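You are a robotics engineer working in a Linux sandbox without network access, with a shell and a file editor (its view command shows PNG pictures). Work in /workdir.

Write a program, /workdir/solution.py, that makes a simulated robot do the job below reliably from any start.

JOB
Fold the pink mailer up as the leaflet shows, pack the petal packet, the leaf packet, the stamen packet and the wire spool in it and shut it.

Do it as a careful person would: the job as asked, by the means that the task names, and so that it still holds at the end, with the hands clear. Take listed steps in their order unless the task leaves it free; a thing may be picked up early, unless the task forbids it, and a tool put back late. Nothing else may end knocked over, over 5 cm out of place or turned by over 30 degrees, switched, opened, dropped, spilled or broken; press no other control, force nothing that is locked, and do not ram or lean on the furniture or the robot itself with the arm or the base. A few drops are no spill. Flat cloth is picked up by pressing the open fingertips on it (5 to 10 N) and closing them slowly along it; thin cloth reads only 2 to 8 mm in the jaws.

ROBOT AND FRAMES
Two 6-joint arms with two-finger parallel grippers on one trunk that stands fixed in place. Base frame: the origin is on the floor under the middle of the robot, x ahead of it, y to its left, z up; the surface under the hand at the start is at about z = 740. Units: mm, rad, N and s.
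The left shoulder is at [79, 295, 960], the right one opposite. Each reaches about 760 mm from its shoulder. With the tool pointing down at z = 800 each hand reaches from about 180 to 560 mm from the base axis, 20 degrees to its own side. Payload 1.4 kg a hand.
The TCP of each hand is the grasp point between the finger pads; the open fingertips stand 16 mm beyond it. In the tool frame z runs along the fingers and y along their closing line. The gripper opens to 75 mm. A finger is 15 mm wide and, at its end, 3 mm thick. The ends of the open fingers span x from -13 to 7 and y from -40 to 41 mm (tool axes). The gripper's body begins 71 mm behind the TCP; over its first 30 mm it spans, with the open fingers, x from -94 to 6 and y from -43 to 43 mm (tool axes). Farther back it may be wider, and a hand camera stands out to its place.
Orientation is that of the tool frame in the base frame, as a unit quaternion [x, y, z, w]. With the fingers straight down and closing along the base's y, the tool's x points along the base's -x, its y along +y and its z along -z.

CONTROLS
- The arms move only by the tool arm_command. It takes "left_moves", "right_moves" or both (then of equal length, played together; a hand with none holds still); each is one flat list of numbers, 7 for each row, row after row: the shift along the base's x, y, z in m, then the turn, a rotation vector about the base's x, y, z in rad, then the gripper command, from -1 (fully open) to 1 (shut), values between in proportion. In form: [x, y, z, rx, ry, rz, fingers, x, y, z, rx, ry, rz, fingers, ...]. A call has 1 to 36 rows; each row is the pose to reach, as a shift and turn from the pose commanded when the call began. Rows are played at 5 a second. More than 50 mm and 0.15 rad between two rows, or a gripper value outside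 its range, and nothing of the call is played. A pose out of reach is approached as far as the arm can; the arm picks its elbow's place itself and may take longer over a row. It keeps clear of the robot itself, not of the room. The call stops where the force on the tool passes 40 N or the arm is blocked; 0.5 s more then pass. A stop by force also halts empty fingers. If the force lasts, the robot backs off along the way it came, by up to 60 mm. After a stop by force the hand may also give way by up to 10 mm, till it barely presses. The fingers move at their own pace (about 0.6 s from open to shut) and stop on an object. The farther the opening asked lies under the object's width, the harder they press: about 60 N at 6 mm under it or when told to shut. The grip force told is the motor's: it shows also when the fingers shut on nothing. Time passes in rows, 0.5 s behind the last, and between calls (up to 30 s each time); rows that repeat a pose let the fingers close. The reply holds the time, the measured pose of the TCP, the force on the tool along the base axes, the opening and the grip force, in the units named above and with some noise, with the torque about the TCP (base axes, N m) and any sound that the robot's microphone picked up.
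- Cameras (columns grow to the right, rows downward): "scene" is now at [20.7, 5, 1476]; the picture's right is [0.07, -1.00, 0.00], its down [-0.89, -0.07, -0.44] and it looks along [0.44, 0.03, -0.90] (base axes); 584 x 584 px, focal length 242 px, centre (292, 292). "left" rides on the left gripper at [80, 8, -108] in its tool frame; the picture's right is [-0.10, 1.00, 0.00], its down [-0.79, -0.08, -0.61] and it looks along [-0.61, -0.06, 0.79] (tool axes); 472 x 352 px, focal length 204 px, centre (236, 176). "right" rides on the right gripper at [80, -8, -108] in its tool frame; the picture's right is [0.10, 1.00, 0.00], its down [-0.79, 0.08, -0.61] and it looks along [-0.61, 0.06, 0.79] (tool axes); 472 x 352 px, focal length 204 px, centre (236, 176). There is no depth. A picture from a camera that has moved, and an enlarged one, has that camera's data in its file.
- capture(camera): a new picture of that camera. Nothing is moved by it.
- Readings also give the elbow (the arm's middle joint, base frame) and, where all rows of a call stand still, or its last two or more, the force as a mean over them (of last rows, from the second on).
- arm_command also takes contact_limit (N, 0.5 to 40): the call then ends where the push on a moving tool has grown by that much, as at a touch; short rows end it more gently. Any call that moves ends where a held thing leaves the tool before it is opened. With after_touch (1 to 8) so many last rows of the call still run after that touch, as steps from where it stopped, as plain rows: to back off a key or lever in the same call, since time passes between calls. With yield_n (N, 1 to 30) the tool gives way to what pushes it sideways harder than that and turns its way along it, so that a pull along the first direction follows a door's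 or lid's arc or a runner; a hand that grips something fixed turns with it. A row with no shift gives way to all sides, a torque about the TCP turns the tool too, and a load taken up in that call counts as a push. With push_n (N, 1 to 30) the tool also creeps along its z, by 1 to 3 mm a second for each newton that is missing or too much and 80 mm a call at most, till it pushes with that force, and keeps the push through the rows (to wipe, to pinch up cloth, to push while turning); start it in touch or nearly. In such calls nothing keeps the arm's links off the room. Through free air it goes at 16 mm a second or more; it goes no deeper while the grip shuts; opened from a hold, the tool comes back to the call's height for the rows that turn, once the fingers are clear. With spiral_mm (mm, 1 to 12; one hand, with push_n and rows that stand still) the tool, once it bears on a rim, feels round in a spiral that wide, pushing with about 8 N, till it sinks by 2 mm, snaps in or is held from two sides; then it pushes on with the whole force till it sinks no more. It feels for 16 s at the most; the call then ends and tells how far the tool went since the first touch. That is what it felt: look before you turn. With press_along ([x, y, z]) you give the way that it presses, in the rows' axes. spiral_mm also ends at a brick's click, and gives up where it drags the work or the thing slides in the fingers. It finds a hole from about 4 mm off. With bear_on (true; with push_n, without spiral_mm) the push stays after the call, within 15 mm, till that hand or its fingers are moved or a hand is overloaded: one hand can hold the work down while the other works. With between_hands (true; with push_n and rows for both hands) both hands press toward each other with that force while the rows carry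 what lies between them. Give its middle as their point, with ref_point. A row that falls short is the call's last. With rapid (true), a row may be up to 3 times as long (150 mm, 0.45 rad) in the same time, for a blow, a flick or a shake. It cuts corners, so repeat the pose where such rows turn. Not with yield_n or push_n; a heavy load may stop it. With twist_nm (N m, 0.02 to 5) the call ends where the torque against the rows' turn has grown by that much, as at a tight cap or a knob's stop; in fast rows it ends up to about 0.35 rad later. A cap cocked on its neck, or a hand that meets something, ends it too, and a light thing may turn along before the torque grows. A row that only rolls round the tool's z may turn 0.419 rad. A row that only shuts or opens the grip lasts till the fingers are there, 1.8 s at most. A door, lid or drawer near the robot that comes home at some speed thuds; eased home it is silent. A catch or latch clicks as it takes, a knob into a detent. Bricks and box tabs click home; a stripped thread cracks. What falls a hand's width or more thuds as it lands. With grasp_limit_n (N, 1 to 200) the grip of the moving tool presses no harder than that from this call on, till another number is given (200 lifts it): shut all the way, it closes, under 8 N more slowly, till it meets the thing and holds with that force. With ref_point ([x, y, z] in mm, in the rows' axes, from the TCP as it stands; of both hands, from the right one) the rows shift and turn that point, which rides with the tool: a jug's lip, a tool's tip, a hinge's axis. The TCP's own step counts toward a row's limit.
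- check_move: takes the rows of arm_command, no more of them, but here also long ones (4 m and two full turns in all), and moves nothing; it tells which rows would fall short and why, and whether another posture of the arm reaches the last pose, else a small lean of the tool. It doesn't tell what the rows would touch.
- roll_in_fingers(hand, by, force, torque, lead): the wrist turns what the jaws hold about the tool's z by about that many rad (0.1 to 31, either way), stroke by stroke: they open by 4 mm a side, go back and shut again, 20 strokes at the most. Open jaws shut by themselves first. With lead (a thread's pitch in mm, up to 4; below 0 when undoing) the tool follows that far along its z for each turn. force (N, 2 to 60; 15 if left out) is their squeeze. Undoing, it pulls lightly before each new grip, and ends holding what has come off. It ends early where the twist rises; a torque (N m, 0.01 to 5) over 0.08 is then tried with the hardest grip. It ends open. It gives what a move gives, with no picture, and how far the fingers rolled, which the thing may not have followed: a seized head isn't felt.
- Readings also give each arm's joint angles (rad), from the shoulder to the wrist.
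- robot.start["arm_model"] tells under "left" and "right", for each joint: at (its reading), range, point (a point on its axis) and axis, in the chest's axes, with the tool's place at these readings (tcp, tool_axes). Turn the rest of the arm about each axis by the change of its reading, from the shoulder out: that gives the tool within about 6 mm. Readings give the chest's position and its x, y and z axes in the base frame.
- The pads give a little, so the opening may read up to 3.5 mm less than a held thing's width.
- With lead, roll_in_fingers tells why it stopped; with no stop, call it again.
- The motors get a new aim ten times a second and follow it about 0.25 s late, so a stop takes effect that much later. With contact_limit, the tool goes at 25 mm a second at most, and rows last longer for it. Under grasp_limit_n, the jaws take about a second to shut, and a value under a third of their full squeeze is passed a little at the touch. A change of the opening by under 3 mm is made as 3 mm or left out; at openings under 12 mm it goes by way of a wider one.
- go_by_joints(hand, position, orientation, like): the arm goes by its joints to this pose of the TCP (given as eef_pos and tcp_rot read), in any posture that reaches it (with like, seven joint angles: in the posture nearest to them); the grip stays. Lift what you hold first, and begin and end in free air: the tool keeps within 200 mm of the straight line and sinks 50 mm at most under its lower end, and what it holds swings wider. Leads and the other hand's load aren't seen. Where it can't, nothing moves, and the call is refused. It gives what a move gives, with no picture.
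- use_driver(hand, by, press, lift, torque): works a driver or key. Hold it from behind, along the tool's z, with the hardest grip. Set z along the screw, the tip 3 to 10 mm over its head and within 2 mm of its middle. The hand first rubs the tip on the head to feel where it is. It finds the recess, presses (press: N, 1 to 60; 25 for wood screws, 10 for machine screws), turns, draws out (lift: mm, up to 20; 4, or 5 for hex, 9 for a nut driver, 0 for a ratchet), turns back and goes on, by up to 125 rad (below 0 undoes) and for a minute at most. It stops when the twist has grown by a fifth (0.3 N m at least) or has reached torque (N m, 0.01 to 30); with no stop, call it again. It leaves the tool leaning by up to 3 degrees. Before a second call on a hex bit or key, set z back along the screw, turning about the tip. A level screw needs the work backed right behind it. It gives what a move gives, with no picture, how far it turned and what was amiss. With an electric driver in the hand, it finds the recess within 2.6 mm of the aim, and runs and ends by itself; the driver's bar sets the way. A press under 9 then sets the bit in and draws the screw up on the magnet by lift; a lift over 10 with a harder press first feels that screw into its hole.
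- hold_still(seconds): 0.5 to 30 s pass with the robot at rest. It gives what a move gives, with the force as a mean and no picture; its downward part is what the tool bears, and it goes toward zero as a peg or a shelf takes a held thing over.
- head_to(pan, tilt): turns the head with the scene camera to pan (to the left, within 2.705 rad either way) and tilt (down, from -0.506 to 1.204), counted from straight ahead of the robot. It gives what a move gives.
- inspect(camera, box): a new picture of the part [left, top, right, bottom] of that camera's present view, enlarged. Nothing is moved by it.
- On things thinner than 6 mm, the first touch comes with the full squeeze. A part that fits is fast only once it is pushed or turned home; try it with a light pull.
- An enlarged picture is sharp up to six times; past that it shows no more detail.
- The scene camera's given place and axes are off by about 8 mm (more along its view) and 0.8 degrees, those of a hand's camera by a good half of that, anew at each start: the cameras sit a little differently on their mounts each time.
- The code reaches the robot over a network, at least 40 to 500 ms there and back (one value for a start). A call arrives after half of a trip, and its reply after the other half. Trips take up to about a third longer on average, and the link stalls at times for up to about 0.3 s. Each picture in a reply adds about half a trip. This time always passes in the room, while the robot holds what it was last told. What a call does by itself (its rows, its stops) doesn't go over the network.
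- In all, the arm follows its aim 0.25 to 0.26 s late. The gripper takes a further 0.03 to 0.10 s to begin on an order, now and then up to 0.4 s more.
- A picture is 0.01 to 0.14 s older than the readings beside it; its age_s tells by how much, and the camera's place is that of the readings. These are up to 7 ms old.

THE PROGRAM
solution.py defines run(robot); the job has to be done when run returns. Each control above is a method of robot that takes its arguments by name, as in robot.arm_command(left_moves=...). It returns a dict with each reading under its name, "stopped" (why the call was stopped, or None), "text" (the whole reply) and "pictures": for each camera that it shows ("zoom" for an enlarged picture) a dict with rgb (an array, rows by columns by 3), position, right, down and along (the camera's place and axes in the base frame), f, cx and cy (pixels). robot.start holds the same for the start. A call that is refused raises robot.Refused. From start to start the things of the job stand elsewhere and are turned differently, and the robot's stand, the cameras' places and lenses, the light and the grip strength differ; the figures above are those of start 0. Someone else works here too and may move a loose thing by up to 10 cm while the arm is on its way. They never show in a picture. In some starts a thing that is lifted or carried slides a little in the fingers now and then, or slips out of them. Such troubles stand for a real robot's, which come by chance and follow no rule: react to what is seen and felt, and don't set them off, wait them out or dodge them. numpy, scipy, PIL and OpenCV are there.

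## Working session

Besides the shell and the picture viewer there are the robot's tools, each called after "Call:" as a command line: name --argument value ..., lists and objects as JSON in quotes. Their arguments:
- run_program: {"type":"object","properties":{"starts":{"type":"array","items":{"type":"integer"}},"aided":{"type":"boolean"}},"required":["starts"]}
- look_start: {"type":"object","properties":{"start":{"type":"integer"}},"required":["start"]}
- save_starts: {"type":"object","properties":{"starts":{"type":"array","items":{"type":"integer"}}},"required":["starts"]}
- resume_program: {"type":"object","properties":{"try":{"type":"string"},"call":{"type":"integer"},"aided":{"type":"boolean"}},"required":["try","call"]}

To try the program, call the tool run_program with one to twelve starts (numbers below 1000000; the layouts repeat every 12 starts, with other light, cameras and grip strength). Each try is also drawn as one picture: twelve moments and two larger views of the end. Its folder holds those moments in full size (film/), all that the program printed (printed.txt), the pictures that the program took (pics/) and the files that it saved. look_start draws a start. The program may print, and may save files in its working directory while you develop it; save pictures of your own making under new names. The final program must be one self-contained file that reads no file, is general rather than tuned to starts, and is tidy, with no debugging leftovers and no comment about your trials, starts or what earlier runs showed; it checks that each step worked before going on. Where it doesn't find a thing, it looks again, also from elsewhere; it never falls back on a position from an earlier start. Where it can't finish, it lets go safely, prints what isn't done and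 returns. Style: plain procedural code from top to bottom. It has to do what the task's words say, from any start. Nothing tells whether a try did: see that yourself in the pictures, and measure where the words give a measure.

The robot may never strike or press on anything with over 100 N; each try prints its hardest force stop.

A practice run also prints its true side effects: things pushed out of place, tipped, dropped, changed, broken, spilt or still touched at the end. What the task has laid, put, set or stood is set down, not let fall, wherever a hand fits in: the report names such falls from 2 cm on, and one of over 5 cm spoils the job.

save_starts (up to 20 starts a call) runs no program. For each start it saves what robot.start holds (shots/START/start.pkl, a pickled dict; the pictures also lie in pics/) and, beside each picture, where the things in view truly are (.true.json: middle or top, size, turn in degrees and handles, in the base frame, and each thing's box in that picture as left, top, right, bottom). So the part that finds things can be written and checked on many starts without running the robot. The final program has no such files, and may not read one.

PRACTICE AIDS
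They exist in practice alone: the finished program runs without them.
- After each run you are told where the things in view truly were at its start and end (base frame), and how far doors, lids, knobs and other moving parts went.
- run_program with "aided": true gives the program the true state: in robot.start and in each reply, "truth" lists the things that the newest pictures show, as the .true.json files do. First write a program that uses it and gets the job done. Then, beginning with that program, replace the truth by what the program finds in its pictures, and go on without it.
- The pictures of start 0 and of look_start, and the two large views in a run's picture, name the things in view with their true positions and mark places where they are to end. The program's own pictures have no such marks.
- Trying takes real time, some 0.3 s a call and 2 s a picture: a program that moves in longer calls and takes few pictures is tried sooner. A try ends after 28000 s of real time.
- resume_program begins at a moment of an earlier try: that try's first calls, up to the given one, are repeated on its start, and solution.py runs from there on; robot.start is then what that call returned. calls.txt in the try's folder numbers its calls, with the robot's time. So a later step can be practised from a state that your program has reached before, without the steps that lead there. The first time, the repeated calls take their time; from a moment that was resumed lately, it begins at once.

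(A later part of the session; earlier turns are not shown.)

```bash
cd /workdir/dev; cat card.py devlib.py; cat steps.py
```

```text
def mirrored(pts): return [(-x,y) for x,y in pts[::-1]]
def both(pts): return pts+mirrored(pts)
PANELS={'base':(None,None,None,both([(98.3,-56.5),(98.3,56.5)])),
 'front':('base',(0,-56.5),(0,-1),both([(0.1,-107.5),(7.4,-110.6),(10.5,-118),(94.8,-118),(94.8,-56.5)])),
 'back':('base',(0,56.5),(0,1),both([(94.8,56.5),(94.8,117.5),(86.8,119.5)])),
 'lid':('back',(0,119.5),(0,1),both([(86.8,119.5),(86.8,229.6)])),
 'tuck':('lid',(0,229.6),(0,1),both([(81.8,229.6),(81.8,266.5),(79.2,276),(72.2,283.6),(62,286.6)]))}
for s,k in((1,'R'),(-1,'L')):
    for name,parent,x,pts in(('outer','base',98.3,[(98.3,-57.8),(161.2,-57.8),(161.2,57.8),(98.3,57.8)]),('top','outer'+k,161.2,[(161.2,-53.8),(168,-53.8),(168,53.8),(161.2,53.8)]),
        ('inner','top'+k,168,[(168,-53.8),(227.6,-50.4),(227.6,50.4),(168,53.8)]),('frontear','front',94.8,[(94.8,-116.5),(122,-114.6),(146,-100.8),(146,-63),(142.5,-59.5),(94.8,-59.5)]),
        ('backear','back',94.8,[(94.8,59.5),(142.5,59.5),(146,63),(146,101.3),(122,115.6),(94.8,117.5)]),('wing','lid',86.8,[(86.8,122),(99,124.6),(114.2,134.7),(126.8,149),(140.2,168.5),(140.2,203.7),(86.8,222.6)])):
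        PANELS[name+k]=(parent,(s*x,0),(s,0),pts if s>0 else mirrored(pts))
def panel_frame(name,ang,box):
    parent,hinge,out,_=PANELS[name]
    if parent is None: return rodr([0,0,1],box[2]),V(box[0],box[1],TABLE+1.5)
    R,t=panel_frame(parent,ang,box); Rh=rodr([out[1],-out[0],0],np.radians(ang.get(name,0))); o=V(*hinge,0)
    return R@Rh,t+R@(o-Rh@o)
def on(name,X,Y,Z=0.,**ang):
    R,t=panel_frame(name,{**S.get('ang',{}),**ang},S['box']); return t+R@V(X,Y,Z)
SHORT={'front wall':'front','back wall':'back','lid':'lid','tuck flap':'tuck'}
for _s,_k in(('left','L'),('right','R')):
    SHORT.update({_s+' outer wall':'outer'+_k,_s+' wall top':'top'+_k,_s+' inner wall':'inner'+_k,_s+' front ear':'frontear'+_k,_s+' back ear':'backear'+_k,_s+' lid wing':'wing'+_k})
def st(tag='',*hands):
    r=S['last']
    if 'dry' in S: S['mark'](tag); return
    for h in hands:
        p,R=where(h); a=S[h]
        log(tag,h[0],'at',unB(p),'err',unB(p)-unB(a['p']),'rot%.0f'%np.degrees(np.linalg.norm(rvec(R@a['R'].T))),'F',unB(B(0,0)+force(h)),'W%.0f'%np.linalg.norm(r[h+'_wrist_force']),'op',r[h+'_opening'])
    angles(r,'' if hands else tag)
def angles(r,tag=''):
    d={SHORT.get(t['name'].replace('pink mailer ',''),t['name']):round(t['now']) for t in r.get('truth',[]) if 'now' in t}
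    old=S.setdefault('shown',{}); ch={k:v for k,v in d.items() if abs(v-old.get(k,0))>1 or k in S.get('watch',())}; old.update(ch)
    b=[(t['centre'],t['yaw'],t['tilt']) for t in r.get('truth',[]) if t['name']=='pink mailer']
    log('   ',tag,' '.join('%s=%d'%kv for kv in ch.items()),b if b!=S.get('shownb') else ''); S['shownb']=b
    return d
def zoom(P,mm):
    if 'dry' in S: return {}
    if 'scene' not in S: S['scene']=S['robot'].start['pictures'].get('scene') or S['robot'].capture(camera='scene')['pictures']['scene']
    c=S['scene']
    u,v=proj(c,P); s=mm*c['f']/np.linalg.norm(np.asarray(P)-c['position'])/2
    return S['robot'].inspect(camera='scene',box=[int(u-s),int(v-s),int(u+s),int(v+s)])
def look(tag='',mm=560,**expect):
    if 'dry' in S: S['ang'].update(expect); return
    r=zoom(B(0,40,20),mm); S['ang'].update(angles(r,'LOOK %s call %d t=%.0f'%(tag,S.get('calls',0),r.get('time_s',0))))
    for t in r.get('truth',[]):
        if t['name']=='pink mailer': S['box']=[t['centre'][0],t['centre'][1],np.radians(t['yaw'])]
def setup(robot,s=0,box=(365,81,-89),**ang):
    init(robot,AM[s]); S['box']=[box[0],box[1],np.radians(box[2])]; S['ang']=ang
    for h in HANDS: set_cal(h,CAL[s][h])
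    if robot.start['time_s']>0:
        for h in HANDS: sync(h)
def tipzoom(h,w=70):
    if 'dry' in S: return
    R=np.array([[-0.10*SIDE[h],1,0],[-.79,-.08*SIDE[h],-.61],[-.61,-.06*SIDE[h],.79]]); d=R@(V(0,0,16)-V(80,8*SIDE[h],-108)); u,v=236+204*d[0]/d[2],176+204*d[1]/d[2]
    return S['robot'].inspect(camera=h,box=[int(u-w),int(v-w/2),int(u+w),int(v+w/2)])
def je(tag,h='left'):
    a=S[h]; log(tag,'err',where(h)[0]-a['p'],'e*s',np.round((a['qd']-link_angles(h))*1000*np.sign(a['s']+1e-9)),'s',a['s'],'off',np.round(a['off']*1000))
def wait(s):
    S['last']=S['robot'].hold_still(seconds=s); S['calls']=S.get('calls',0)+1
def rest(*hands):
    move({h:W(p=V(300,SIDE[h]*330,900),R=hand(),F=(0,0,0),swing=1) for h in hands or HANDS},speed=40)
def rise(h,z):
    """Way point straight above the hand's present place."""
    return W(p=V(*S[h]['p'][:2],max(S[h]['p'][2],TABLE+z)))
def slide_blank(goal):
    """Press two fingertips on the card and carry it to the pose `goal`, by 50 degrees at the most."""
    start=np.array(S['box']); turn=np.clip(wrap(np.degrees(goal[2]-start[2])),-50,50); yaw=start[2]+np.radians(turn)
    pivot=V(0,45,0); c0=B(*pivot); c1=V(goal[0],goal[1],TABLE)+rodr(UP,goal[2])@pivot
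    upright=S['ang'].get('back',0)>30
    spot={h:(P(h,150,-5,3) if upright else B(0,15,3)+SIDE[h]*100*cs(90-turn/2)) for h in HANDS}
    R={h:hand(0,SIDE[h]*135,22) for h in HANDS}
    move({h:[W(p=spot[h]+UP*60,R=R[h],g=0,swing=1),W(p=spot[h]+UP*8)] for h in HANDS})
    path={h:[c0+(c1-c0)*t+rot(UP,turn*t)@(spot[h]-c0) for t in np.linspace(0,1,9)] for h in HANDS}
    n=int(max(np.linalg.norm(path[h][1]-path[h][0]) for h in HANDS)/12)+1
    move({h:[W(p=spot[h],n=2),W(F=-UP*3.5,n=2)]+[W(p=b,F=-UP*3.5+1.6*unit(b-a+1e-6),n=n) for a,b in zip(path[h],path[h][1:])]+[W(n=1)] for h in HANDS}); st('slid',*HANDS)
    move({h:[W(F=(0,0,0),n=2),W(by=UP*50,v=20)] for h in HANDS})
    if 'dry' in S: S['box']=[*(c1-rodr(UP,yaw)@pivot)[:2],yaw]
def place_blank(x,y,lid):
    goal=V(x,y,np.radians(lid-90))
    for _ in range(6):
        if np.linalg.norm(goal[:2]-S['box'][:2])<15 and abs(wrap(psi()-lid))<5: return
        slide_blank(goal); rest(); look('placed')
def arc(hinge,way,t,r,off):
    """(across, height) of a point r mm out on a wall folded by t degrees and `off` mm behind it."""
    c,s=cs(t)[:2]; return hinge+way*(r*c+off*s),1.5+r*s-off*c
def T(az=0,lean_to=0,lean=0): return hand(psi()+az,psi()+lean_to,lean)
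def spring(t,length,rest=0):
    """Moment (N mm) of a crease of this length that rests at `rest` degrees and is folded to t."""
    return length*np.radians(np.clip(t-rest,0,17+0.37*max(t-17,0)))
def lower_finger(p,R,g):
    s=np.sign(R[2,1])*g/2; return W(p=p+R[:,1]*s,R=R,g=g,at=[0,-s,0])
def hold(k,p,R,via=(0,0,60),F=16):
    move({k:[W(p=p+D(*via),R=R,g=0,at=(0,0,0),swing=1),W(p=p+UP*3,v=20)]},grasp_limit_n=200)
    move({k:[W(p=p-UP*2,n=2),W(F=-UP*3,n=2),W(F=-UP*F,n=4)]}); st('hold',k)
def front_wall():
    L,Rt=HANDS; pin=B(68,-118-7+75,3)
    def rolled(a,g=75):
        R=rot(D(-1,0),a-2.3)@T(90); return W(p=pin-R[:,1]*np.sign(R[:,1]@D(0,1))*g/2,R=R)
    w=rolled(0); Rs=T(90,180,68); inner=np.sign(w['R'][:,1]@D(0,1))
    move({Rt:[W(p=w['p']+UP*70,R=w['R'],g=75,swing=1),W(p=w['p']+UP*4,v=20)],L:[W(lower_finger(B(-68,-135,60),Rs,75),swing=1),W(lower_finger(B(-68,-130,8),Rs,75),v=20)]}); st('ready',L,Rt)
    move({Rt:[W(p=w['p'],n=2),W(F=-UP*15,n=3),W(n=1),W(rolled(0,70),g=0,n=6)]},grasp_limit_n=10); st('shut',Rt)
    g=S['last'][Rt+'_opening'] if 'dry' not in S else 66
    move({Rt:[W(rolled(a,g),at=[0,inner*33,0],n=1) for a in(7,14,20)],L:[W(n=4),W(lower_finger(B(-68,-100,8),Rs,75),n=2),W(by=UP*3,n=1)]}); st('under',L,Rt)
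    move({Rt:[W(by=D(0,-7,2),g=75,F=(0,0,0),n=4),W(by=D(0,15,50))]}); st('released')
    hold(Rt,B(0,26,3),T(90,-30,25))
    def way(ts,R,g,rest=0):
        return [W(lower_finger(B(-60,*arc(-56.5,-1,t,48,3+(g==0))),R(t),g),F=spring(t,205,rest)/48*D(0,*cs(90-t)[:2]),v=12,ang={'front':t}) for t in ts]
    flat=lambda t:Rs; steep=lambda t:T(90,180,np.clip(180-t,48,55))
    for ts in((25,35,50),(65,80,95)): move({L:way(ts,flat,75)}); st(ts[-1],L,Rt)
    move({L:way((80,65,50),flat,75,50)+[W(lower_finger(B(-60,-125,25),Rs,75)),W(p=B(-60,-125,25),R=steep(0),g=0)]}); st('back',L)
    for ts in((45,65,80,100),(110,120,130),(138,145)): move({L:way(ts,steep,0,50)}); st(ts[-1],L,Rt)
    zoom(B(0,0,60),400); wait(6); st('held',L,Rt)
    move({L:way((130,115,100,85,70),steep,0,85)+[W(by=D(0,-30,70),ang={})],Rt:[W(n=10),W(F=(0,0,0),n=2),W(by=UP*90,ang={'front':86})]}); st('off')
def front_grip(k,X,t=90,lift=0,F=0):
    """Way point of the hand that has the front wall between its jaws, the wall folded by t degrees."""
    return W(p=B(X,*arc(-56.5,-1,t,24,0))+UP*lift,R=rot(D(1,0),90-t)@T(*S['grip']),at=(0,0,0),F=-UP*F,ang={'skip':1})
def take_front(k,X,*grip):
    S['grip']=grip
    w=front_grip(k,X,min(90,S['ang']['front']+4)); back=-w['R'][:,2]
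    move({k:[W(p=w['p']+back*80,R=w['R'],g=60,at=(0,0,0),swing=1),W(p=w['p'],v=20)]})
    move({k:W(g=0,n=5)},grasp_limit_n=40); st('took',k); S['gripX']=unB(where(k)[0])[0]
def box_from_grip(k,t):
    p,R=where(k); y=R[:,1]*np.sign(R[:,1]@D(0,1)); S['box'][2]=np.arctan2(y[1],y[0])-np.pi/2
    S['box'][:2]=(p-D(S['gripX'],arc(-56.5,-1,t,24,0)[0]))[:2]; log('    box from grip',V(*S['box'][:2],np.degrees(S['box'][2])))
def straddle(k,X):
    """Let go of the front wall and pin the floor with the inner finger."""
    R=T(S['grip'][0],0,1); inner=np.sign(R[:,1]@D(0,1))
    move({k:[W(g=56,F=(0,0,0),n=4),W(p=B(X,-56,8),R=R,v=8),W(by=-UP*5,n=2),W(F=-UP*16,at=[0,inner*29,0],n=4)]}); st('hold',k)
def drop_front(k):
    move({k:[W(F=(0,0,0),n=2),W(g=56,n=3),W(by=-S[k]['R'][:,2]*85,v=20)]})
def back_wall():
    L,Rt=HANDS; no={'skip':1}; X=-15
    take_front(L,X,90); move({L:W(front_grip(L,X,90,110),v=15)})
    S["box"]=[388,48,np.radians(-42-90)]; Rs=T(0,-90,68)
    move({L:W(front_grip(L,X,90,110),v=12)}); st('carried',L)
    move({Rt:[W(lower_finger(B(165,168,70),Rs,75),swing=1),W(lower_finger(B(158,165,6),Rs,75),v=20)]}); st('ready',Rt); 
    move({Rt:[W(lower_finger(B(*p),Rs,75),v=10,ang=no) for p in((112,165,6),(76,160,8))]}); st('under',Rt)
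    move({L:W(front_grip(L,X,90),v=15)}); st('put',L); straddle(L,X); zoom(B(0,60,40),450)
    def push(t,r,rest): return (spring(t,205,rest)+24*cs(t)[0])/r*D(0,*cs(90+t)[:2])
    def side(ts,rest=0):
        r=lambda t:np.interp(t,[10,80],[105,80])
        return [W(lower_finger(B(74,*arc(56.5,1,t,r(t),3)),rot(D(1,0),max(0,t-25)*.6)@Rs,75),F=push(t,r(t),rest),v=12,ang={'wingR':15,'back':t}) for t in ts]
    for ts in((20,35,50),(65,80,97)): move({Rt:side(ts)}); st(ts[-1],L,Rt)
    zoom(B(0,0,60),400); wait(2)
    move({Rt:side((80,65,50),55)+[W(by=D(85,0,0),F=(0,0,0),ang={})]}); st('off',Rt); S['ang'].update(back=50,wingR=10,front=75)
    drop_front(L)
    def behind(ts,rest):
        return [W(p=B(5,*arc(56.5,1,t,92,5)),R=T(45,-45,np.interp(t,[60,85,110,140],[72,64,50,35])),g=0,F=push(t,92,rest)*1.2,v=14,ang={'back':t-3,'lid':9}) for t in ts]
    w=behind([42],99)[0]
    move({Rt:[W(p=B(165,160,60),R=T(30,-60,66),g=0,at=(0,0,0),swing=1),W(p=B(25,185,55),R=w['R']),W(p=w['p'],v=15)],
          L:[W(p=B(-198,-10,90),R=T(0),g=52,at=(0,0,0),swing=1),W(p=B(-198,-10,8),v=20),W(by=-UP*6,n=2),W(F=-UP*20,n=4)]},grasp_limit_n=200); st('behind',L,Rt); zoom(B(0,60,60),450)
    for ts in((55,70,85,100),(110,120,130),(138,146)): move({Rt:behind(ts,47)}); st(ts[-1],L,Rt)
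    zoom(B(0,0,60),400); wait(6); st('held',L,Rt)
    move({Rt:behind((135,120,105,90,75),88)+[W(by=D(60,50,10),F=(0,0,0),ang={})]}); st('off',Rt); S['ang'].update(back=88)
    move({L:[W(F=(0,0,0),n=2),W(by=D(-10,0,80))]})
def reachout(R,n,u):
    """How far the shut fingers stand out from their tip along n, over their last u mm."""
    n=R.T@n; return max(abs(n[1])*(3+k/7)+max(6*n[0],-(5+.86*k)*n[0])-k*n[2] for k in(0,u))
def carry(k,X,x,y,lid):
    move({k:W(front_grip(k,X,88,5),n=2)}); S['box']=[x,y,np.radians(lid-90)]
    move({k:[W(front_grip(k,X,88,5),v=14),W(front_grip(k,X,88),n=2),W(F=-UP*8,n=2)]}); S['ang']['front']=88; st('carried',k); box_from_grip(k,88)
def ear(h,wall):
    s=-SIDE[h]; name=wall+'ear'+h[0].upper(); Y=-86 if wall=='front' else 86
    def way(ts,rest=0,clear=0):
        out=[]
        for t in ts:
            R=H(h,75,90,40) if wall=='front' else H(h,*[np.interp(t,[20,135],e) for e in((15,5),(100,172),(50,45))])
            p=on(name,s*133,Y,0,**{name:t}); n=on(name,s*133,Y,-1,**{name:t})-p
            out.append(W(p=p+n*(1.5+clear+reachout(R,-n,22)),R=R,g=0,at=(0,0,0),F=-n*spring(t,57,rest)/38,v=12,ang={name:t}))
        return out
    w=way([-8],99,10 if wall=='front' else 20)[0]
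    move({h:[W(w,by=D(s*60,0,50),swing=1,v=30,ang={}),W(w,by=D(s*30,0,5),ang={}),W(w,v=20,ang={})]},grasp_limit_n=200); st('ready',h)
    for ts in((0,25,50),(70,90),(110,128,138,145)): move({h:way(ts)}); st(ts[-1],h,OTHER[h])
    zoom(B(0,0,40),380); wait(4); st('held',h)
    move({h:way((130,110,90,70),92)+[W(by=D(s*50,-10,30),F=(0,0,0),ang={name:92})]}); S['ang'][name]=92; st('off',h)
def ears(h):
    k=OTHER[h]; X=-SIDE[k]*50
    take_front(k,X,-90*SIDE[k],90*SIDE[k],35); carry(k,X,400,0,0)
    ear(h,'front'); ear(h,'back'); drop_front(k)
def finger(p,R,g,toward):
    """Way point that brings the tip of the finger lying most toward `toward` to p."""
    s=np.sign(R[:,1]@toward)*g/2; return W(p=p-R[:,1]*s,R=R,g=g,at=[0,s,0])
def riding(h,name,X,Y,phi,flip=1,**ang):
    """Way point of a hand that has a panel between its jaws, coming from its own side and phi degrees toward the panel's far end."""
    s=-SIDE[h]; a={**S['ang'],**ang}; R,t=panel_frame(name,a,S['box'])
    return W(p=t+R@V(s*X,Y,0),R=R@frame(-cs(phi)*V(s,1,0),V(0,0,s*flip)),at=(0,0,0),v=14,ang=a)
def open_wing(h):
    name='wing'+h[0].upper(); a=S['ang']; k=OTHER[h]
    def way(back,lid,wing): return riding(h,name,110,183,35,back=back,lid=lid,**{name:wing})
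    carry(k,SIDE[h]*38,390,0,SIDE[h]*20)
    w=way(a['back'],a['lid'],a[name])
    move({h:[W(w,by=-w['R'][:,2]*70,g=70,swing=1,v=30),W(w,v=20)]}); st('ready',h)
    move({h:[W(g=0,n=8,ang={'skip':1})]},grasp_limit_n=12); st('grip',h)
    move({h:[way(90,-5,0),W(way(93,-16,-27),F=D(0,-1)),W(n=10,ang={'skip':1})]}); st('bent',h); a.update({'back':86,'lid':-6,name:-10})
    move({h:[W(way(88,-8,-12),F=(0,0,0)),W(g=50,n=3),W(by=-w['R'][:,2]*75,v=20)]}); st('off',h)
    carry(k,SIDE[h]*38,400,0,0)
def on_inner(h,o,t,i,r,off,Y=-8):
    e=h[0].upper(); s=-SIDE[h]; a={'outer'+e:o,'top'+e:t,'inner'+e:i}; p=on('inner'+e,s*r,Y,0,**a); n=on('inner'+e,s*r,Y,1,**a)-p
    return p-n*off,n,a
def outer_wall(h):
    k=OTHER[h]; s=-SIDE[h]; e=h[0].upper(); Y=-8; down=W(p=S[k]['p'],R=S[k]['R'])
    Rs=H(h,0,90,68); tilt=rot(D(0,-s),7.5); edge=P(k,98,0)
    move({h:[W(lower_finger(P(h,250,Y,70),Rs,75),swing=1),W(lower_finger(P(h,245,Y,8),Rs,75),v=20)],k:[W(F=(0,0,0),n=2),W(p=edge+tilt@(down['p']-edge),R=tilt@down['R'],n=5)]}); st('ready',h,k)
    move({h:W(lower_finger(P(h,195,Y,10),Rs,75),v=12,ang={'skip':1})})
    move({k:[W(down,n=5),W(F=-UP*12,n=3)]}); st('under',h,k)
    def lift(ts,rest=0):
        out=[]
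        for t in ts:
            p,n,a=on_inner(h,min(t,90),max(t-90,0),0,195,3); out.append(W(lower_finger(p,Rs,75),F=n*spring(t,115,rest)/97,v=12,ang=a))
        return out
    move({h:lift((20,35,50,65,80,90,110))}); st(110,h); wait(2)
    move({h:lift((80,60),50)+[W(by=D(s*60,0,0),F=(0,0,0),ang={'outer'+e:48})]}); st('off',h); S['ang']['outer'+e]=48
def inner_wall(h):
    s=-SIDE[h]; e=h[0].upper(); Y=-8
    def over(steps):
        out=[]
        for o,t,i,g,out_lean,F in steps:
            p,n,a=on_inner(h,o,t,i,207,4); R=rot(D(0,s),out_lean)@H(h,0,180,35)
            out.append(W(finger(p,R,g,D(-s,0)),F=n*F,v=10,ang=a))
        return out
    w=over([(38,0,0,52,38,0)])[0]
    move({h:[W(w,by=D(s*45,0,10),swing=1,v=25,ang={}),W(w,v=15,ang={})]},grasp_limit_n=200); st('ready',h)
    for steps in([(55,0,0,52,32,.3),(72,0,0,52,22,.6),(90,0,0,52,12,1),(90,25,15,52,5,2),(90,45,30,52,0,2),(90,60,45,52,0,2)],[(90,75,50,52,0,2),(90,80,60,44,0,2),(90,80,75,34,0,2),(90,80,86,26,0,2)]):
        move({h:over(steps)}); st(steps[-1][:3],h)
    seat_wall(h)
def seat_wall(h):
    s=-SIDE[h]; e=h[0].upper(); Y=-8; no={'skip':1}
    move({h:[W(p=P(h,95,Y,30),R=H(h,0,180,35),g=18,F=(0,0,0),at=(0,0,0),n=2,ang=no),W(by=UP*4,g=0,n=3,ang=no),W(n=8,ang=no)]},grasp_limit_n=40); st('pinch',h)
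    move({h:[W(g=15,n=2,ang=no),W(g=0,n=7,ang=no),W(by=-UP*8,F=-UP*16,n=8,ang=no),W(n=3,ang=no)]},grasp_limit_n=9); st('slid',h); log(S['last'][h+'_finger_force']); S['ang'].update({'outer'+e:90,'top'+e:80,'inner'+e:100})
    R=H(h,-90,90,10)
    move({h:[W(F=(0,0,0),n=2,ang={'skip':1}),W(g=40,n=3),W(by=-S[h]['R'][:,2]*70,v=20)]}); st('off',h); drop_front(OTHER[h]); rest(OTHER[h])
    move({h:[W(p=P(h,93,-20,95),R=R,g=16,swing=1),W(p=P(h,93,-20,70),v=15)]},grasp_limit_n=200); st('off',h)
    r=move({h:[W(p=P(h,93,-20,65),n=2),W(F=-UP*10,n=3),W(F=-UP*28,n=8),W(n=2)]}); st('press',h)
    move({h:[W(F=(0,0,0),n=3),W(by=UP*50,v=20)]})
def hold_front(k):
    take_front(k,SIDE[k]*-38,-90*SIDE[k],90*SIDE[k],35)
def touch(name,X,Y,R,clear=0,F=0,**ang):
    """Way point of shut fingers that touch a panel's outer face at (X, Y) and push with F."""
    p=on(name,X,Y,0,**ang); n=on(name,X,Y,-1,**ang)-p
    return W(p=p+n*(1.5+clear+reachout(R,-n,20)),R=R,g=0,at=(0,0,0),F=-n*F,v=12,ang=ang)
def bending(t,length,rest=0):
    """Moment (N mm) that folds a crease of this length, resting at `rest` degrees, on to t."""
    return length*np.clip(np.radians(t-rest+22),0,.58+.004*t)
def fold_tuck():
    L,Rt=HANDS; a=S['ang']; no={'skip':1}; R=T(124,-91,28); X=40
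    w=riding(L,'lid',72,183,35,-1)
    move({L:[W(w,by=-w['R'][:,2]*95,g=60,swing=1,v=30),W(w,v=20)]}); st('ready',L)
    move({L:W(g=0,n=6,ang=no)},grasp_limit_n=60); st('grip',L)
    a['lid']=94-a['back']; w=touch('tuck',X,272,R,14,tuck=0); grip=W(riding(L,'lid',72,183,35,-1),ang=no)
    move({L:grip})
    move({Rt:[W(w,by=D(85,-15,30),swing=1,v=30,ang={}),W(w,by=D(55,0,10),ang={}),W(w,v=20)]}); st('behind',Rt,L)
    def way(ts,moment):
        ws=[W(touch('tuck',X,272,R,0,moment(t)/42,tuck=t),n=3) for t in ts]
        return {Rt:ws,L:[W(F=-w['F']*V(1,1,0),at=grip['R'].T@(w['p']-grip['p']),n=3) for w in ws]}
    for ts in((0,15,30),(45,60,75),(90,103,116)): move(way(ts,lambda t:bending(t,164))); st(ts[-1],Rt,L)
    wait(4); move(way((100,80,60),lambda t:spring(t,164,68)))
    move({Rt:W(by=D(60,0,40),F=(0,0,0),ang={'tuck':68})}); a['tuck']=68; a['lid']=0
    move({L:[W(riding(L,'lid',72,183,35,-1),ang=no),W(g=50,n=3),W(by=-S[L]['R'][:,2]*95,v=20)]}); st('off',L)
def crease_wings():
    a=S['ang']; name={h:'wing'+h[0].upper() for h in HANDS}
    def way(h,t): return riding(h,name[h],120,174,20,wingL=t,wingR=t)
    w={h:way(h,a[name[h]]) for h in HANDS}
    move({h:[W(w[h],by=-w[h]['R'][:,2]*50,g=50,swing=1,v=30),W(w[h],v=20)] for h in HANDS}); st('ready',*HANDS)
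    move({h:W(g=0,n=6,ang={'skip':1}) for h in HANDS},grasp_limit_n=25); st('grip',*HANDS); a['lid']=90-a['back']
    for steps in([(15,15),(35,35),(55,50),(75,50),(97,50)],[(75,55),(52,75),(52,97)]):
        move({h:[W(way(h,t[i]),n=3,ang={'skip':1}) for t in steps] for i,h in enumerate(HANDS)}); st('bent',*HANDS); zoom(B(0,0,70),320); wait(3)
    move({h:[W(way(h,55),n=6),W(g=36,n=3),W(by=-way(h,55)['R'][:,2]*45,v=20)] for h in HANDS}); st('off',*HANDS); a.update(wingL=55,wingR=55)
def fold_wings():
    a=S['ang']; t0=min(a['wingL'],a['wingR']); b0=a['lid']
    def way(h,bend,t,clear=0):
        name='wing'+h[0].upper()
        return W(touch(name,-SIDE[h]*122,196,H(h,82,81,41),clear,0 if clear else bending(t,100,t0)/35*.8,lid=bend,wingL=t,wingR=t),n=3)
    w={h:way(h,b0,t0,14) for h in HANDS}
    move({h:[W(w[h],by=D(-SIDE[h]*50,0,25),swing=1,n=0,v=30,ang={}),W(w[h],n=0,v=20,ang={})] for h in HANDS},grasp_limit_n=200); st('behind',*HANDS)
    for steps in([(b0,t0),(b0,75)],[(b0,88),(b0+3,100)],[(20,100),(32,100)],[(44,100),(55,100)]):
        move({h:[way(h,b,t) for b,t in steps] for h in HANDS}); st(steps[-1],*HANDS); zoom(B(0,0,70),320)
    wait(3); a.update(lid=50,wingL=88,wingR=88)
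    move({h:[W(by=D(-SIDE[h]*20,0,0),F=(0,0,0),v=8),W(by=D(-SIDE[h]*50,0,30))] for h in HANDS}); st('off',*HANDS)
def tuck_in():
    L,Rt=HANDS; a=S['ang']; R=T(85,180,50); b=a['lid']; t0=a['tuck']
    stop=touch('back',-8,100,T(-36,77,36),1); w=touch('tuck',0,260,R,12)
    move({L:[W(stop,by=D(-130,5,30),swing=1,v=30),W(stop,by=D(0,10,0),v=20),stop],Rt:[W(w,by=-R[:,2]*50,swing=1,v=30),W(w,v=20)]}); st('ready',L,Rt)
    def way(steps):
        ws=[touch('tuck',0,260,R,0,bending(t,164,t0)/30,lid=b,tuck=t) for b,t in steps]
        return {Rt:[W(w,n=3) for w in ws],L:[W(F=-w['F']*V(.8,.8,0),n=3) for w in ws]}
    for steps in([(b,t0),(b,85),(b,100)],[(b,115)],[(58,115),(64,112),(70,108)]):
        move(way(steps)); st(steps[-1],L,Rt); zoom(B(0,0,70),320)
    wait(2); a.update(lid=70,tuck=104)
    move({Rt:[W(by=-R[:,2]*20,F=(0,0,0),v=8),W(by=-R[:,2]*30+UP*50)],L:[W(F=(0,0,0),n=2),W(by=D(0,10,0)),W(by=D(-130,0,40))]}); st('off',Rt)
def press_lid():
    h='right'; R=T(0,180,15)
    way=lambda b,F:touch('lid',0,210,R,0,F,lid=b)
    move({h:[W(way(55,0),swing=1,v=30),way(70,1),way(80,2),way(90,3),W(F=-UP*6,n=3),W(n=3)]}); st('press',h); wait(6)
    move({h:[W(F=(0,0,0),n=2),W(by=UP*60,v=15)]}); st('off',h)
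```

```bash
cd /workdir/dev; cat opt.py geo.py dry.py; cat e21.py t6.py; cat mont.py lg.sh mk.sh; cat cal_const.py | cut -c1-300
```

```text
exec(open('/workdir/dev/geo.py').read())
from scipy.spatial import cKDTree
from scipy.optimize import minimize
def T(az=0,lean_to=0,lean=0): return hand(psi()+az,psi()+lean_to,lean)
def arc(hinge,way,t,r,off):
    c,s=cs(t)[:2]; return hinge+way*(r*c+off*s),1.5+r*s-off*c
for h in HANDS: S[h]=dict(t=M[h],m=M[h])
def card_tree(ang,skip=()):
    pts=[]
    for n in PANELS:
        if n in skip: continue
        Rp,t=panel_frame(n,ang,S['box']); poly=np.array(PANELS[n][3]); lo,hi=poly.min(0),poly.max(0)
        G=np.stack(np.meshgrid(np.linspace(lo[0],hi[0],int((hi[0]-lo[0])/3)+2),np.linspace(lo[1],hi[1],int((hi[1]-lo[1])/3)+2)),-1).reshape(-1,2)
        G=G[poly_dist(G,poly)<.5]; pts.append(t+np.c_[G,0*G[:,0]]@Rp.T)
    return cKDTree(np.vstack(pts))
def margins(h,p,R,g,tree,other=None,near=30):
    P0=hand_cloud(h,np.zeros(3),np.eye(3),g)[1][::2]; P=p+P0@R.T; u=-P0[:,2]; m=u>near
    w=np.maximum(1,70/u[m])
    q,e,er=solve(h,p,R); mg=np.minimum(q-M[h]['rng'][:,0],M[h]['rng'][:,1]-q)
    A=arm_cloud(M[h],q,14)
    d=dict(arm=tree.query(A,distance_upper_bound=60)[0].min()-3,card=((tree.query(P[m],distance_upper_bound=60)[0]-2.5)*w).min(),table=((P[m,2]-TABLE-3)*w).min(),joint=mg.min()*100-5*(e+er),plate=plate(h,p,R,g,None)-20)
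    if other is not None: d['hands']=other.query(np.vstack([P,A]),distance_upper_bound=90)[0].min()-25
    return {k:min(v,50) for k,v in d.items()}
def other_tree(h,p,R,g): return cKDTree(np.vstack([hand_cloud(h,p,R,g)[1],arm_cloud(M[h],solve(h,p,R)[0])]))
def search(h,p,g,ang,other=None,n=400,top=3,rng=((-180,180),(-180,180),(0,80)),skip=()):
    tree=card_tree(ang,skip); rs=np.random.RandomState(0); out=[]
    pp=p if callable(p) else (lambda R:p)
    def f(x):
        R=T(*x); d=np.array(list(margins(h,pp(R),R,g,tree,other).values())); return np.log(np.exp(-d/3+(-d/3).min()*0).sum()+1e-300)*3 if d.min()>-300 else -d.min()
    X=[[rs.uniform(*r) for r in rng] for _ in range(n)]; X.sort(key=f)
    for x in X[:top]:
        r=minimize(f,x,method='Nelder-Mead',options=dict(maxfev=70,initial_simplex=np.array(x)+np.vstack([np.zeros(3),np.eye(3)*10]))); R=T(*r.x)
        out.append((round(-r.fun),np.round(wrap(r.x)).astype(int).tolist(),{k:round(v) for k,v in margins(h,pp(R),R,g,tree,other).items()}))
    return sorted(out,key=lambda o:-o[0])
def show(tag,h,p,R,g,ang,other=None,skip=()):
    d=margins(h,p,R,g,card_tree(ang,skip),other); print(tag,' '.join('%s%d'%(k[0],v) for k,v in d.items()),end=' | ')
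def box(x,y,ps): S['box']=[x,y,np.radians(ps-90)]
def reachout(R,n,u):
    """How far the shut fingers stand out from their tip along n, over their last u mm."""
    n=R.T@n; return max(abs(n[1])*(3+k/7)+max(6*n[0],-(5+.86*k)*n[0])-k*n[2] for k in(0,u))
def psearch(h,path,other=None,n=250,top=3,rng=((-180,180),(-180,180),(0,70)),g=0):
    trees=[card_tree(a,skip) for _,a,skip in path]; rs=np.random.RandomState(0); out=[]
    def ms(x):
        R=T(*x); L=[]
        for (p,_,_),t in zip(path,trees):
            L.append(margins(h,p(R),R,g,t,other))
            if min(L[-1].values())<-30: break
        return {k:min(m[k] for m in L) for k in L[0]}
    def f(x):
        d=np.array(list(ms(x).values())); return np.log(np.exp(-(d-d.min())/3).sum())*3-d.min()
    X=[[rs.uniform(*r) for r in rng] for _ in range(n)]; X.sort(key=f)
    for x in X[:top]:
        r=minimize(f,x,method='Nelder-Mead',options=dict(maxfev=60,initial_simplex=np.array(x)+np.vstack([np.zeros(3),np.eye(3)*12])))
        out.append((round(-r.fun),np.round(wrap(r.x)).astype(int).tolist(),' '.join('%s%d'%(k[0],v) for k,v in ms(r.x).items())))
    return sorted(out,key=lambda o:-o[0])
def ride_search(h,name,X,Y,angs,other=None,phis=range(-20,121,10),g=3,tilts=(0,)):
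    """hand axis in the panel's plane, coming from direction phi (0 = own side, 90 = panel's +Y)"""
    s=-SIDE[h]; out=[]; trees=[card_tree(a,(name,)) for a in angs]
    for flip in(1,-1):
      for phi in phis:
        Rl=frame(-V(s*np.cos(np.radians(phi)),np.sin(np.radians(phi)),0),V(0,0,flip)); L=[]
        for a,t in zip(angs,trees):
            Rp,o=panel_frame(name,a,S['box']); L.append(margins(h,o+Rp@V(s*X,Y,0),Rp@Rl,g,t,other))
        d={k:min(m[k] for m in L) for k in L[0]}; out.append((round(min(d.values())),flip,phi,' '.join('%s%d'%(k[0],v) for k,v in d.items())))
    return sorted(out,reverse=True)[:4]
exec(open('/workdir/dev/lib3.py').read().replace("LOG=open('log.txt','w') if __name__!='__main__' else None","LOG=None")); exec(open('/workdir/dev/cal_const.py').read()); exec(open('/workdir/dev/card.py').read())
M={h:arm_model(AM[0],h) for h in HANDS}
def hand_parts(g,h='left'):
    U=[0,20,28,40,60,75]; XL=[-5,-22,-29,-40,-65,-94]; T=np.interp(U,[0,28,75],[3,7,22]); parts=[]; w=56-g/6
    for s in(1,-1):
        for i in range(5):
            parts.append(('fing' if i else 'tip',[(x,s*(g/2+t),-U[j]) for j in(i,i+1) for x,t in((6,0),(6,T[j]),(XL[j],T[j]*.8),(XL[j],0))]))
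    parts.append(('body',[(x,y,-u) for u in(78,105) for x,y in((10,-w),(10,w),(-94,w),(-94,-w))]))
    parts.append(('wrist',[(x,y,-u) for u in(105,250) for x,y in((-14,-28),(-14,28),(-85,28),(-85,-28))]))
    c=8 if h=='left' else -8
    parts.append(('cam',[(x,c+y,-u) for u in(108,142) for x,y in((98,-13),(98,13),(64,13),(64,-13))]))
    parts.append(('rod',[(x,c*.5+y,-u) for u in(119,129) for x,y in((64,-5),(64,5),(-14,5),(-14,-5))]))
    return [(n,np.array(p,float)) for n,p in parts]
def cloud(c,step=5):
    n=[max(2,int(np.linalg.norm(c[i]-c[0])/step)+2) for i in(1,3,4)]
    a,b,d=np.meshgrid(*[np.linspace(0,1,k) for k in n],indexing='ij'); m=(a%1==0)|(b%1==0)|(d%1==0); a,b,d=a[m,None],b[m,None],d[m,None]
    q=lambda k:(c[k]*(1-a)+c[k+1]*a)*(1-b)+(c[k+3]*(1-a)+c[k+2]*a)*b
    return q(0)*(1-d)+q(4)*d
_C={}
def hand_cloud(h,p,R,g):
    k=(h,round(g))
    if k not in _C:
        ps=[(n,cloud(c)) for n,c in hand_parts(g,h)]; _C[k]=np.array([n for n,c in ps for _ in c]),np.vstack([c for n,c in ps])
    return _C[k][0],p+_C[k][1]@R.T
def tube(a,b,r,step=9):
    d=unit(b-a); u=unit(np.cross(d,V(.3,.5,.81))); v=np.cross(d,u); th=np.linspace(0,6.283,int(6.283*r/step),endpoint=False); ring=np.outer(np.cos(th),u)+np.outer(np.sin(th),v)
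    return np.vstack([a+(b-a)*t+ring*r for t in np.linspace(0,1,int(np.linalg.norm(b-a)/step)+2)]+[e+ring*r*k for e in(a,b) for k in(.35,.7)])
def arm_cloud(m,q,step=9):
    p,R,J,pt=fk(m,q,True); ax=J[3:].T; d=ax[4]*np.sign(ax[4]@(pt[4]-pt[5]))
    return np.vstack([tube(pt[4]-d*5,pt[4]+d*58,32,step),tube(pt[3]-ax[3]*45,pt[3]+ax[3]*45,34,step),tube(pt[3],pt[2],36,step*2),tube(pt[3],pt[4]+d*20,25,step)])
def poly_dist(P,poly):
    poly=np.array(poly,float); d=np.full(len(P),1e9); ins=np.zeros(len(P),bool)
    for a,b in zip(poly,np.roll(poly,-1,0)):
        t=np.clip((P-a)@(b-a)/((b-a)@(b-a)+1e-9),0,1); d=np.minimum(d,np.linalg.norm(P-a-t[:,None]*(b-a),axis=1))
        ins^=((a[1]>P[:,1])!=(b[1]>P[:,1]))&(P[:,0]<(b[0]-a[0])*(P[:,1]-a[1])/(b[1]-a[1]+1e-12)+a[0])
    return np.where(ins,-d,d)
def clear(h,p,R,g,ang=None,lim=8,q=None):
    N,P=hand_cloud(h,p,R,g); out={}
    if q is not None: A=arm_cloud(S[h]['t'],q,6); N=np.r_[N,['arm']*len(A)]; P=np.vstack([P,A])
    for n in PANELS:
        Rp,t=panel_frame(n,S.get('ang',{}) if ang is None else ang,S['box']); Q=(P-t)@Rp; m=abs(Q[:,2])<lim+2
        if not m.any(): continue
        e=poly_dist(Q[m,:2],PANELS[n][3]); z=abs(Q[m,2])-1.5
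        d=np.where(z<1.2,np.where(e<0,e,e),np.hypot(np.maximum(e,0),z)); d=np.where((z<1.2)&(e<0)&(N[m]=='tip'),z,d)
        for part in set(N[m][d<lim]): out[n+'/'+part]=round(d[N[m]==part].min())
    for part in set(N[P[:,2]<TABLE+lim]): out['table/'+part]=round(P[N==part,2].min()-TABLE)
    return out
def reach(h,p,R,q=None):
    m=M[h]; best=None
    for q0 in([q] if q is not None else [])+[m['at']]:
        qq,e,er=ik(m,p,R,q0); e+=er
        if best is None or e<best[1]-.1: best=qq,e
        if e<.5: break
    q,e=best; pt=fk(m,q,True)[3]; mg=np.minimum(q-m['rng'][:,0],m['rng'][:,1]-q)
    return q,e,mg,pt
def plate(h,p,R,g,pt):
    P=hand_cloud(h,p,R,g)[1][::3]; d=lambda P:np.hypot(np.maximum(P[:,0]-160,0),np.maximum(P[:,2]-850,0))
    return d(P).min()
def report(tag,h,p,R,g=0,ang=None,lim=6):
    q,e,mg,pt=reach(h,p,R); j=mg.argmin()
    print(tag,h[0],'OK' if e<1 else 'ERR%.0f'%e,'j%d m%.2f'%(j,mg[j]),'plate%.0f'%plate(h,p,R,g,pt),clear(h,p,R,g,ang,lim))
def render(hands,ang,az=200,el=35,size=480,scale=.8,ctr=None):
    a,e=np.radians(az),np.radians(el); v=V(np.cos(a)*np.cos(e),np.sin(a)*np.cos(e),np.sin(e)); r=unit(np.cross(UP,v)); u=np.cross(v,r); ctr=B(0,0,60) if ctr is None else ctr
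    pts=[];col=[]
    for n in PANELS:
        Rp,t=panel_frame(n,ang,S['box']); poly=np.array(PANELS[n][3]); lo,hi=poly.min(0),poly.max(0); G=np.stack(np.meshgrid(np.arange(lo[0],hi[0],1.),np.arange(lo[1],hi[1],1.)),-1).reshape(-1,2)
        d=poly_dist(G,poly); G=G[d<0]; pts.append(t+np.c_[G,0*G[:,0]]@Rp.T); col.append(np.where(d[d<0,None]>-1.5,V(90,60,130),V(200,170,245)*(.65+.35*abs(Rp[:,2]@unit(V(.3,.5,1))))))
    for h,p,R,g in hands:
        for n,c in hand_parts(g,h):
            P=cloud(c,1.2); pts.append(p+P@R.T); k=V(110,110,110)+(V(60,0,0) if h=='left' else V(0,50,0)); col.append(k*(.55+.6*((P-P.mean(0))@R.T@unit(V(.3,.2,1))/60+.5).clip(0,1))[:,None])
        q,_,_,pt=reach(h,p,R); P=arm_cloud(M[h],q,3); pts.append(P); col.append(P*0+(V(150,110,110) if h=='left' else V(110,150,110))*(.8+.4*np.sin(P[:,2:]/25)))
        for i in range(1,4):
            P=pt[i]+np.linspace(0,1,300)[:,None]*(pt[i+1]-pt[i]); pts.append(P); col.append(np.zeros_like(P))
    P=np.vstack(pts)-ctr; C=np.vstack(col); o=np.argsort(P@v); x=(size/2+scale*P[o]@r).astype(int); y=(size/2-scale*P[o]@u).astype(int); m=(x>=0)&(x<size-1)&(y>=0)&(y<size-1)
    im=np.full((size,size,3),235,np.uint8)
    for dx,dy in((1,0),(0,1),(0,0)): im[y[m]+dy,x[m]+dx]=C[o][m].clip(0,255)
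    return im
# dry run of ../solution.py: python3 dry.py [tags to render...]
import sys,pickle
from scipy.spatial import cKDTree
src=open('/workdir/solution.py').read(); exec(src)
g=open('/workdir/dev/geo.py').read().split('\n',1)[1]; exec(g)
class Fake:
    def __init__(s):
        s.start=pickle.load(open('/workdir/shots/0/start.pkl','rb')); s.r={k:v for k,v in s.start.items() if k!='pictures'}; s.r['text']=''; s.t=0; s.n=0
    def arm_command(s,**kw): s.n+=1; return s.r
    def hold_still(s,seconds): s.t+=seconds; return s.r
rb=Fake(); worst={}; ims=[]
def dry(rows):
    for h,rs in rows.items():
        r=rs[-1]; a=S[h]; q=r['qd']-FLEX*grav(a['m'],r['qd'])-BACK*r['s']; p,R=fk(a['m'],q)
        rb.r[h+'_joint angles']=list(np.insert(q,2,0)); rb.r[h+'_eef_pos']=p-R@TIP; rb.r[h+'_tcp_rot']=Rot.from_matrix(R).as_quat(); rb.r[h+'_opening']=r['g']
    rb.t+=len(rs)*.2+.8
    for i in range(len(rs)):
        cur={h:(rows[h][i] if h in rows else S[h]) for h in HANDS}; cl={}; S.pop('rowang',0)
        for h in rows:
            if 'ang' in rows[h][i]: S['rowang']=rows[h][i]['ang']
        for h in HANDS:
            r=cur[h]; p,R=fk(S[h]['t'],r['qd']); N,Pp=hand_cloud(h,p,R,r['g']); pt=fk(S[h]['t'],r['qd'],True)[3]; cl[h]=(np.vstack([hand_cloud(h,*r['cmd'],r['g'])[1][::3],arm_cloud(S[h]['m'],r['qc'],14)]),np.vstack([Pp[::3],arm_cloud(S[h]['t'],r['qd'],14)]))
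            if h not in rows and 'rowang' not in S: continue
            d=plate(h,*r['cmd'],r['g'],pt)
            if d<25: worst[h[0]+' plate']=min(worst.get(h[0]+' plate',99),round(d))
            for k,v in clear(h,p,R,r['g'],S.get('rowang'),lim=2,q=r['qd']).items():
                if 'tip' not in k and not(k=='front/fing' and r['g']<1 and r['F'][2]<-7): worst[h[0]+' '+k]=min(worst.get(h[0]+' '+k,99),v)
        d=min(cKDTree(cl['left'][k]).query(cl['right'][k],distance_upper_bound=60)[0].min() for k in(0,1))
        if d<40: worst['hands']=min(worst.get('hands',99),round(d))
def mark(tag):
    print(tag,'t=%.0f n=%d'%(rb.t,rb.n),dict(worst)); worst.clear()
    if str(tag) in sys.argv[1:]:
        hs=[(h,*fk(S[h]['t'],S[h]['qd']),S[h]['g']) for h in HANDS]
        a=S.get('rowang') or S['ang']; ims.append(np.vstack([render(hs,a,180,55,size=380,scale=.65),render(hs,a,psi()+270,8,size=380,scale=.65)]))
S['dry']=dry; S['mark']=mark
_e=expand
def expand(h,way,speed):
    out=[]; a=S[h]; keep={k:a[k] for k in('p','R','g','F','qd','at')}
    for w in way:
        rs=_e(h,[w],speed)
        for r in rs:
            if 'ang' in w and r is rs[-1]: last=r['ang']={**S['ang'],**w['ang']}
            elif 'ang' in w: r['ang']={'skip':1}
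        a.update({k:rs[-1][k] for k in keep}); out+=rs
    a.update(keep); return out
_c=clear
def clear(h,p,R,g,ang=None,lim=8,q=None): return {} if ang and 'skip' in ang else _c(h,p,R,g,ang,lim,q)
run(rb); mark('end')
if ims: cv2.imwrite('/workdir/v.png',np.hstack(ims))
def run(robot):
    setup(robot,box=(402,-2,-91),front=89,back=88,lid=-1,wingR=5,wingL=-4,**{k+e:v for e in'LR' for k,v in dict(frontear=90,backear=90,outer=90,top=80,inner=100).items()}); S['watch']=['lid','tuck']
    if 'dry' in S: rest(); st('rest')
    fold_tuck(); rest(); look('tuck'); crease_wings(); rest(); look('creased'); fold_wings(); rest(); look('wings',mm=350)
    tuck_in(); rest(); look('in',mm=350); press_lid(); rest(); look('shut',mm=350)
exec(open('t5.py').read().split('angs=')[0])
for x in(400,):
  box(x,0,0)
  for X,Y in((114,168),(120,172),(120,180)):
    for l0,l1,w1 in((0,0,95),(0,-5,95),(0,0,80)):
      angs=[dict(base,tuck=65,lid=l,wingL=w,wingR=w) for l,w in((l0,-8),(l1,45),(l1,w1))]
      print(x,X,Y,l1,w1,ride_search('left','wingL',X,Y,angs,None,phis=range(5,40,5))[:2])
import sys,glob,os
from PIL import Image,ImageDraw
# mont.py RUN cols size [ids or pattern...]
run=sys.argv[1]
d=sorted(glob.glob('/workdir/runs/*'))[-1] if run=='last' else glob.glob(f'/workdir/runs/{run}*')[0]
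cols=int(sys.argv[2]); sz=int(sys.argv[3])
fs=[f for f in sorted(glob.glob(d+'/pics/*.png')) if not os.path.basename(f).startswith('000')]
a=sys.argv[4:]
if a:
    if ':' in a[0]:
        i,j=a[0].split(':'); fs=fs[int(i) if i else None:int(j) if j else None]
    else: fs=[f for f in fs if any((x.isdigit() and int(os.path.basename(f).split('_')[0])==int(x)) or (not x.isdigit() and x in f) for x in a)]
rows=(len(fs)+cols-1)//cols
W=Image.new('RGB',(cols*sz,rows*sz))
for i,f in enumerate(fs):
    m=Image.open(f).convert('RGB'); k=sz/max(m.size); m=m.resize((int(m.size[0]*k),int(m.size[1]*k)),Image.LANCZOS)
    ImageDraw.Draw(m).text((3,3),os.path.basename(f)[:-4],fill=(255,255,0))
    W.paste(m,((i%cols)*sz,(i//cols)*sz))
W.save('/workdir/v.png'); print(d,len(fs))
#!/bin/bash
d=$(ls -d /workdir/runs/*${1}* | tail -1); cat $d/log.txt $d/printed.txt 2>/dev/null | grep -v '^ *$' | tr -s ' ' | sed 's/\[ /[/g; s/\.0,/,/g; s/\.0\]/]/g' | awk '/^ /{printf "%s",$0;next}{printf "\n%s",$0}'; echo; date
#!/bin/bash
cd /workdir/dev; cat "$@" > ../solution.py
CAL={0: {"scene": [-12.3842, 7.0498, -4.6258, -0.0102, -0.0153, -0.011], "left": [-0.005, -0.0111, 0.0107, -0.025, -0.0227, -0.0125, -2.7725, -0.2947, 0.4624, 0.0016, 0.0048, 0.0002, -0.8115, 1.4345, -2.4612, 0.0003, -0.0205, 0.0004], "right": [-0.0071, -0.0078, -0.0145, 0.0086, -0.0014, -0.0034, -2
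AM={0: {'arm_model': {'left': {'at': [0.24347, 0.18047, 0.0, 1.74952, 1.21073, 1.58005, 0.23562], 'range': [[-2.58309, 3.01942], [-1.53589, 2.05949], [0.0, 0.0], [0.03491, 3.05433], [-1.53589, 1.53589], [0.03491, 3.10669], [-2.05949, 2.05949]], 'point': [[60.0, 300.0, -40.9], [79.4, 295.2, 0.0], [79
```

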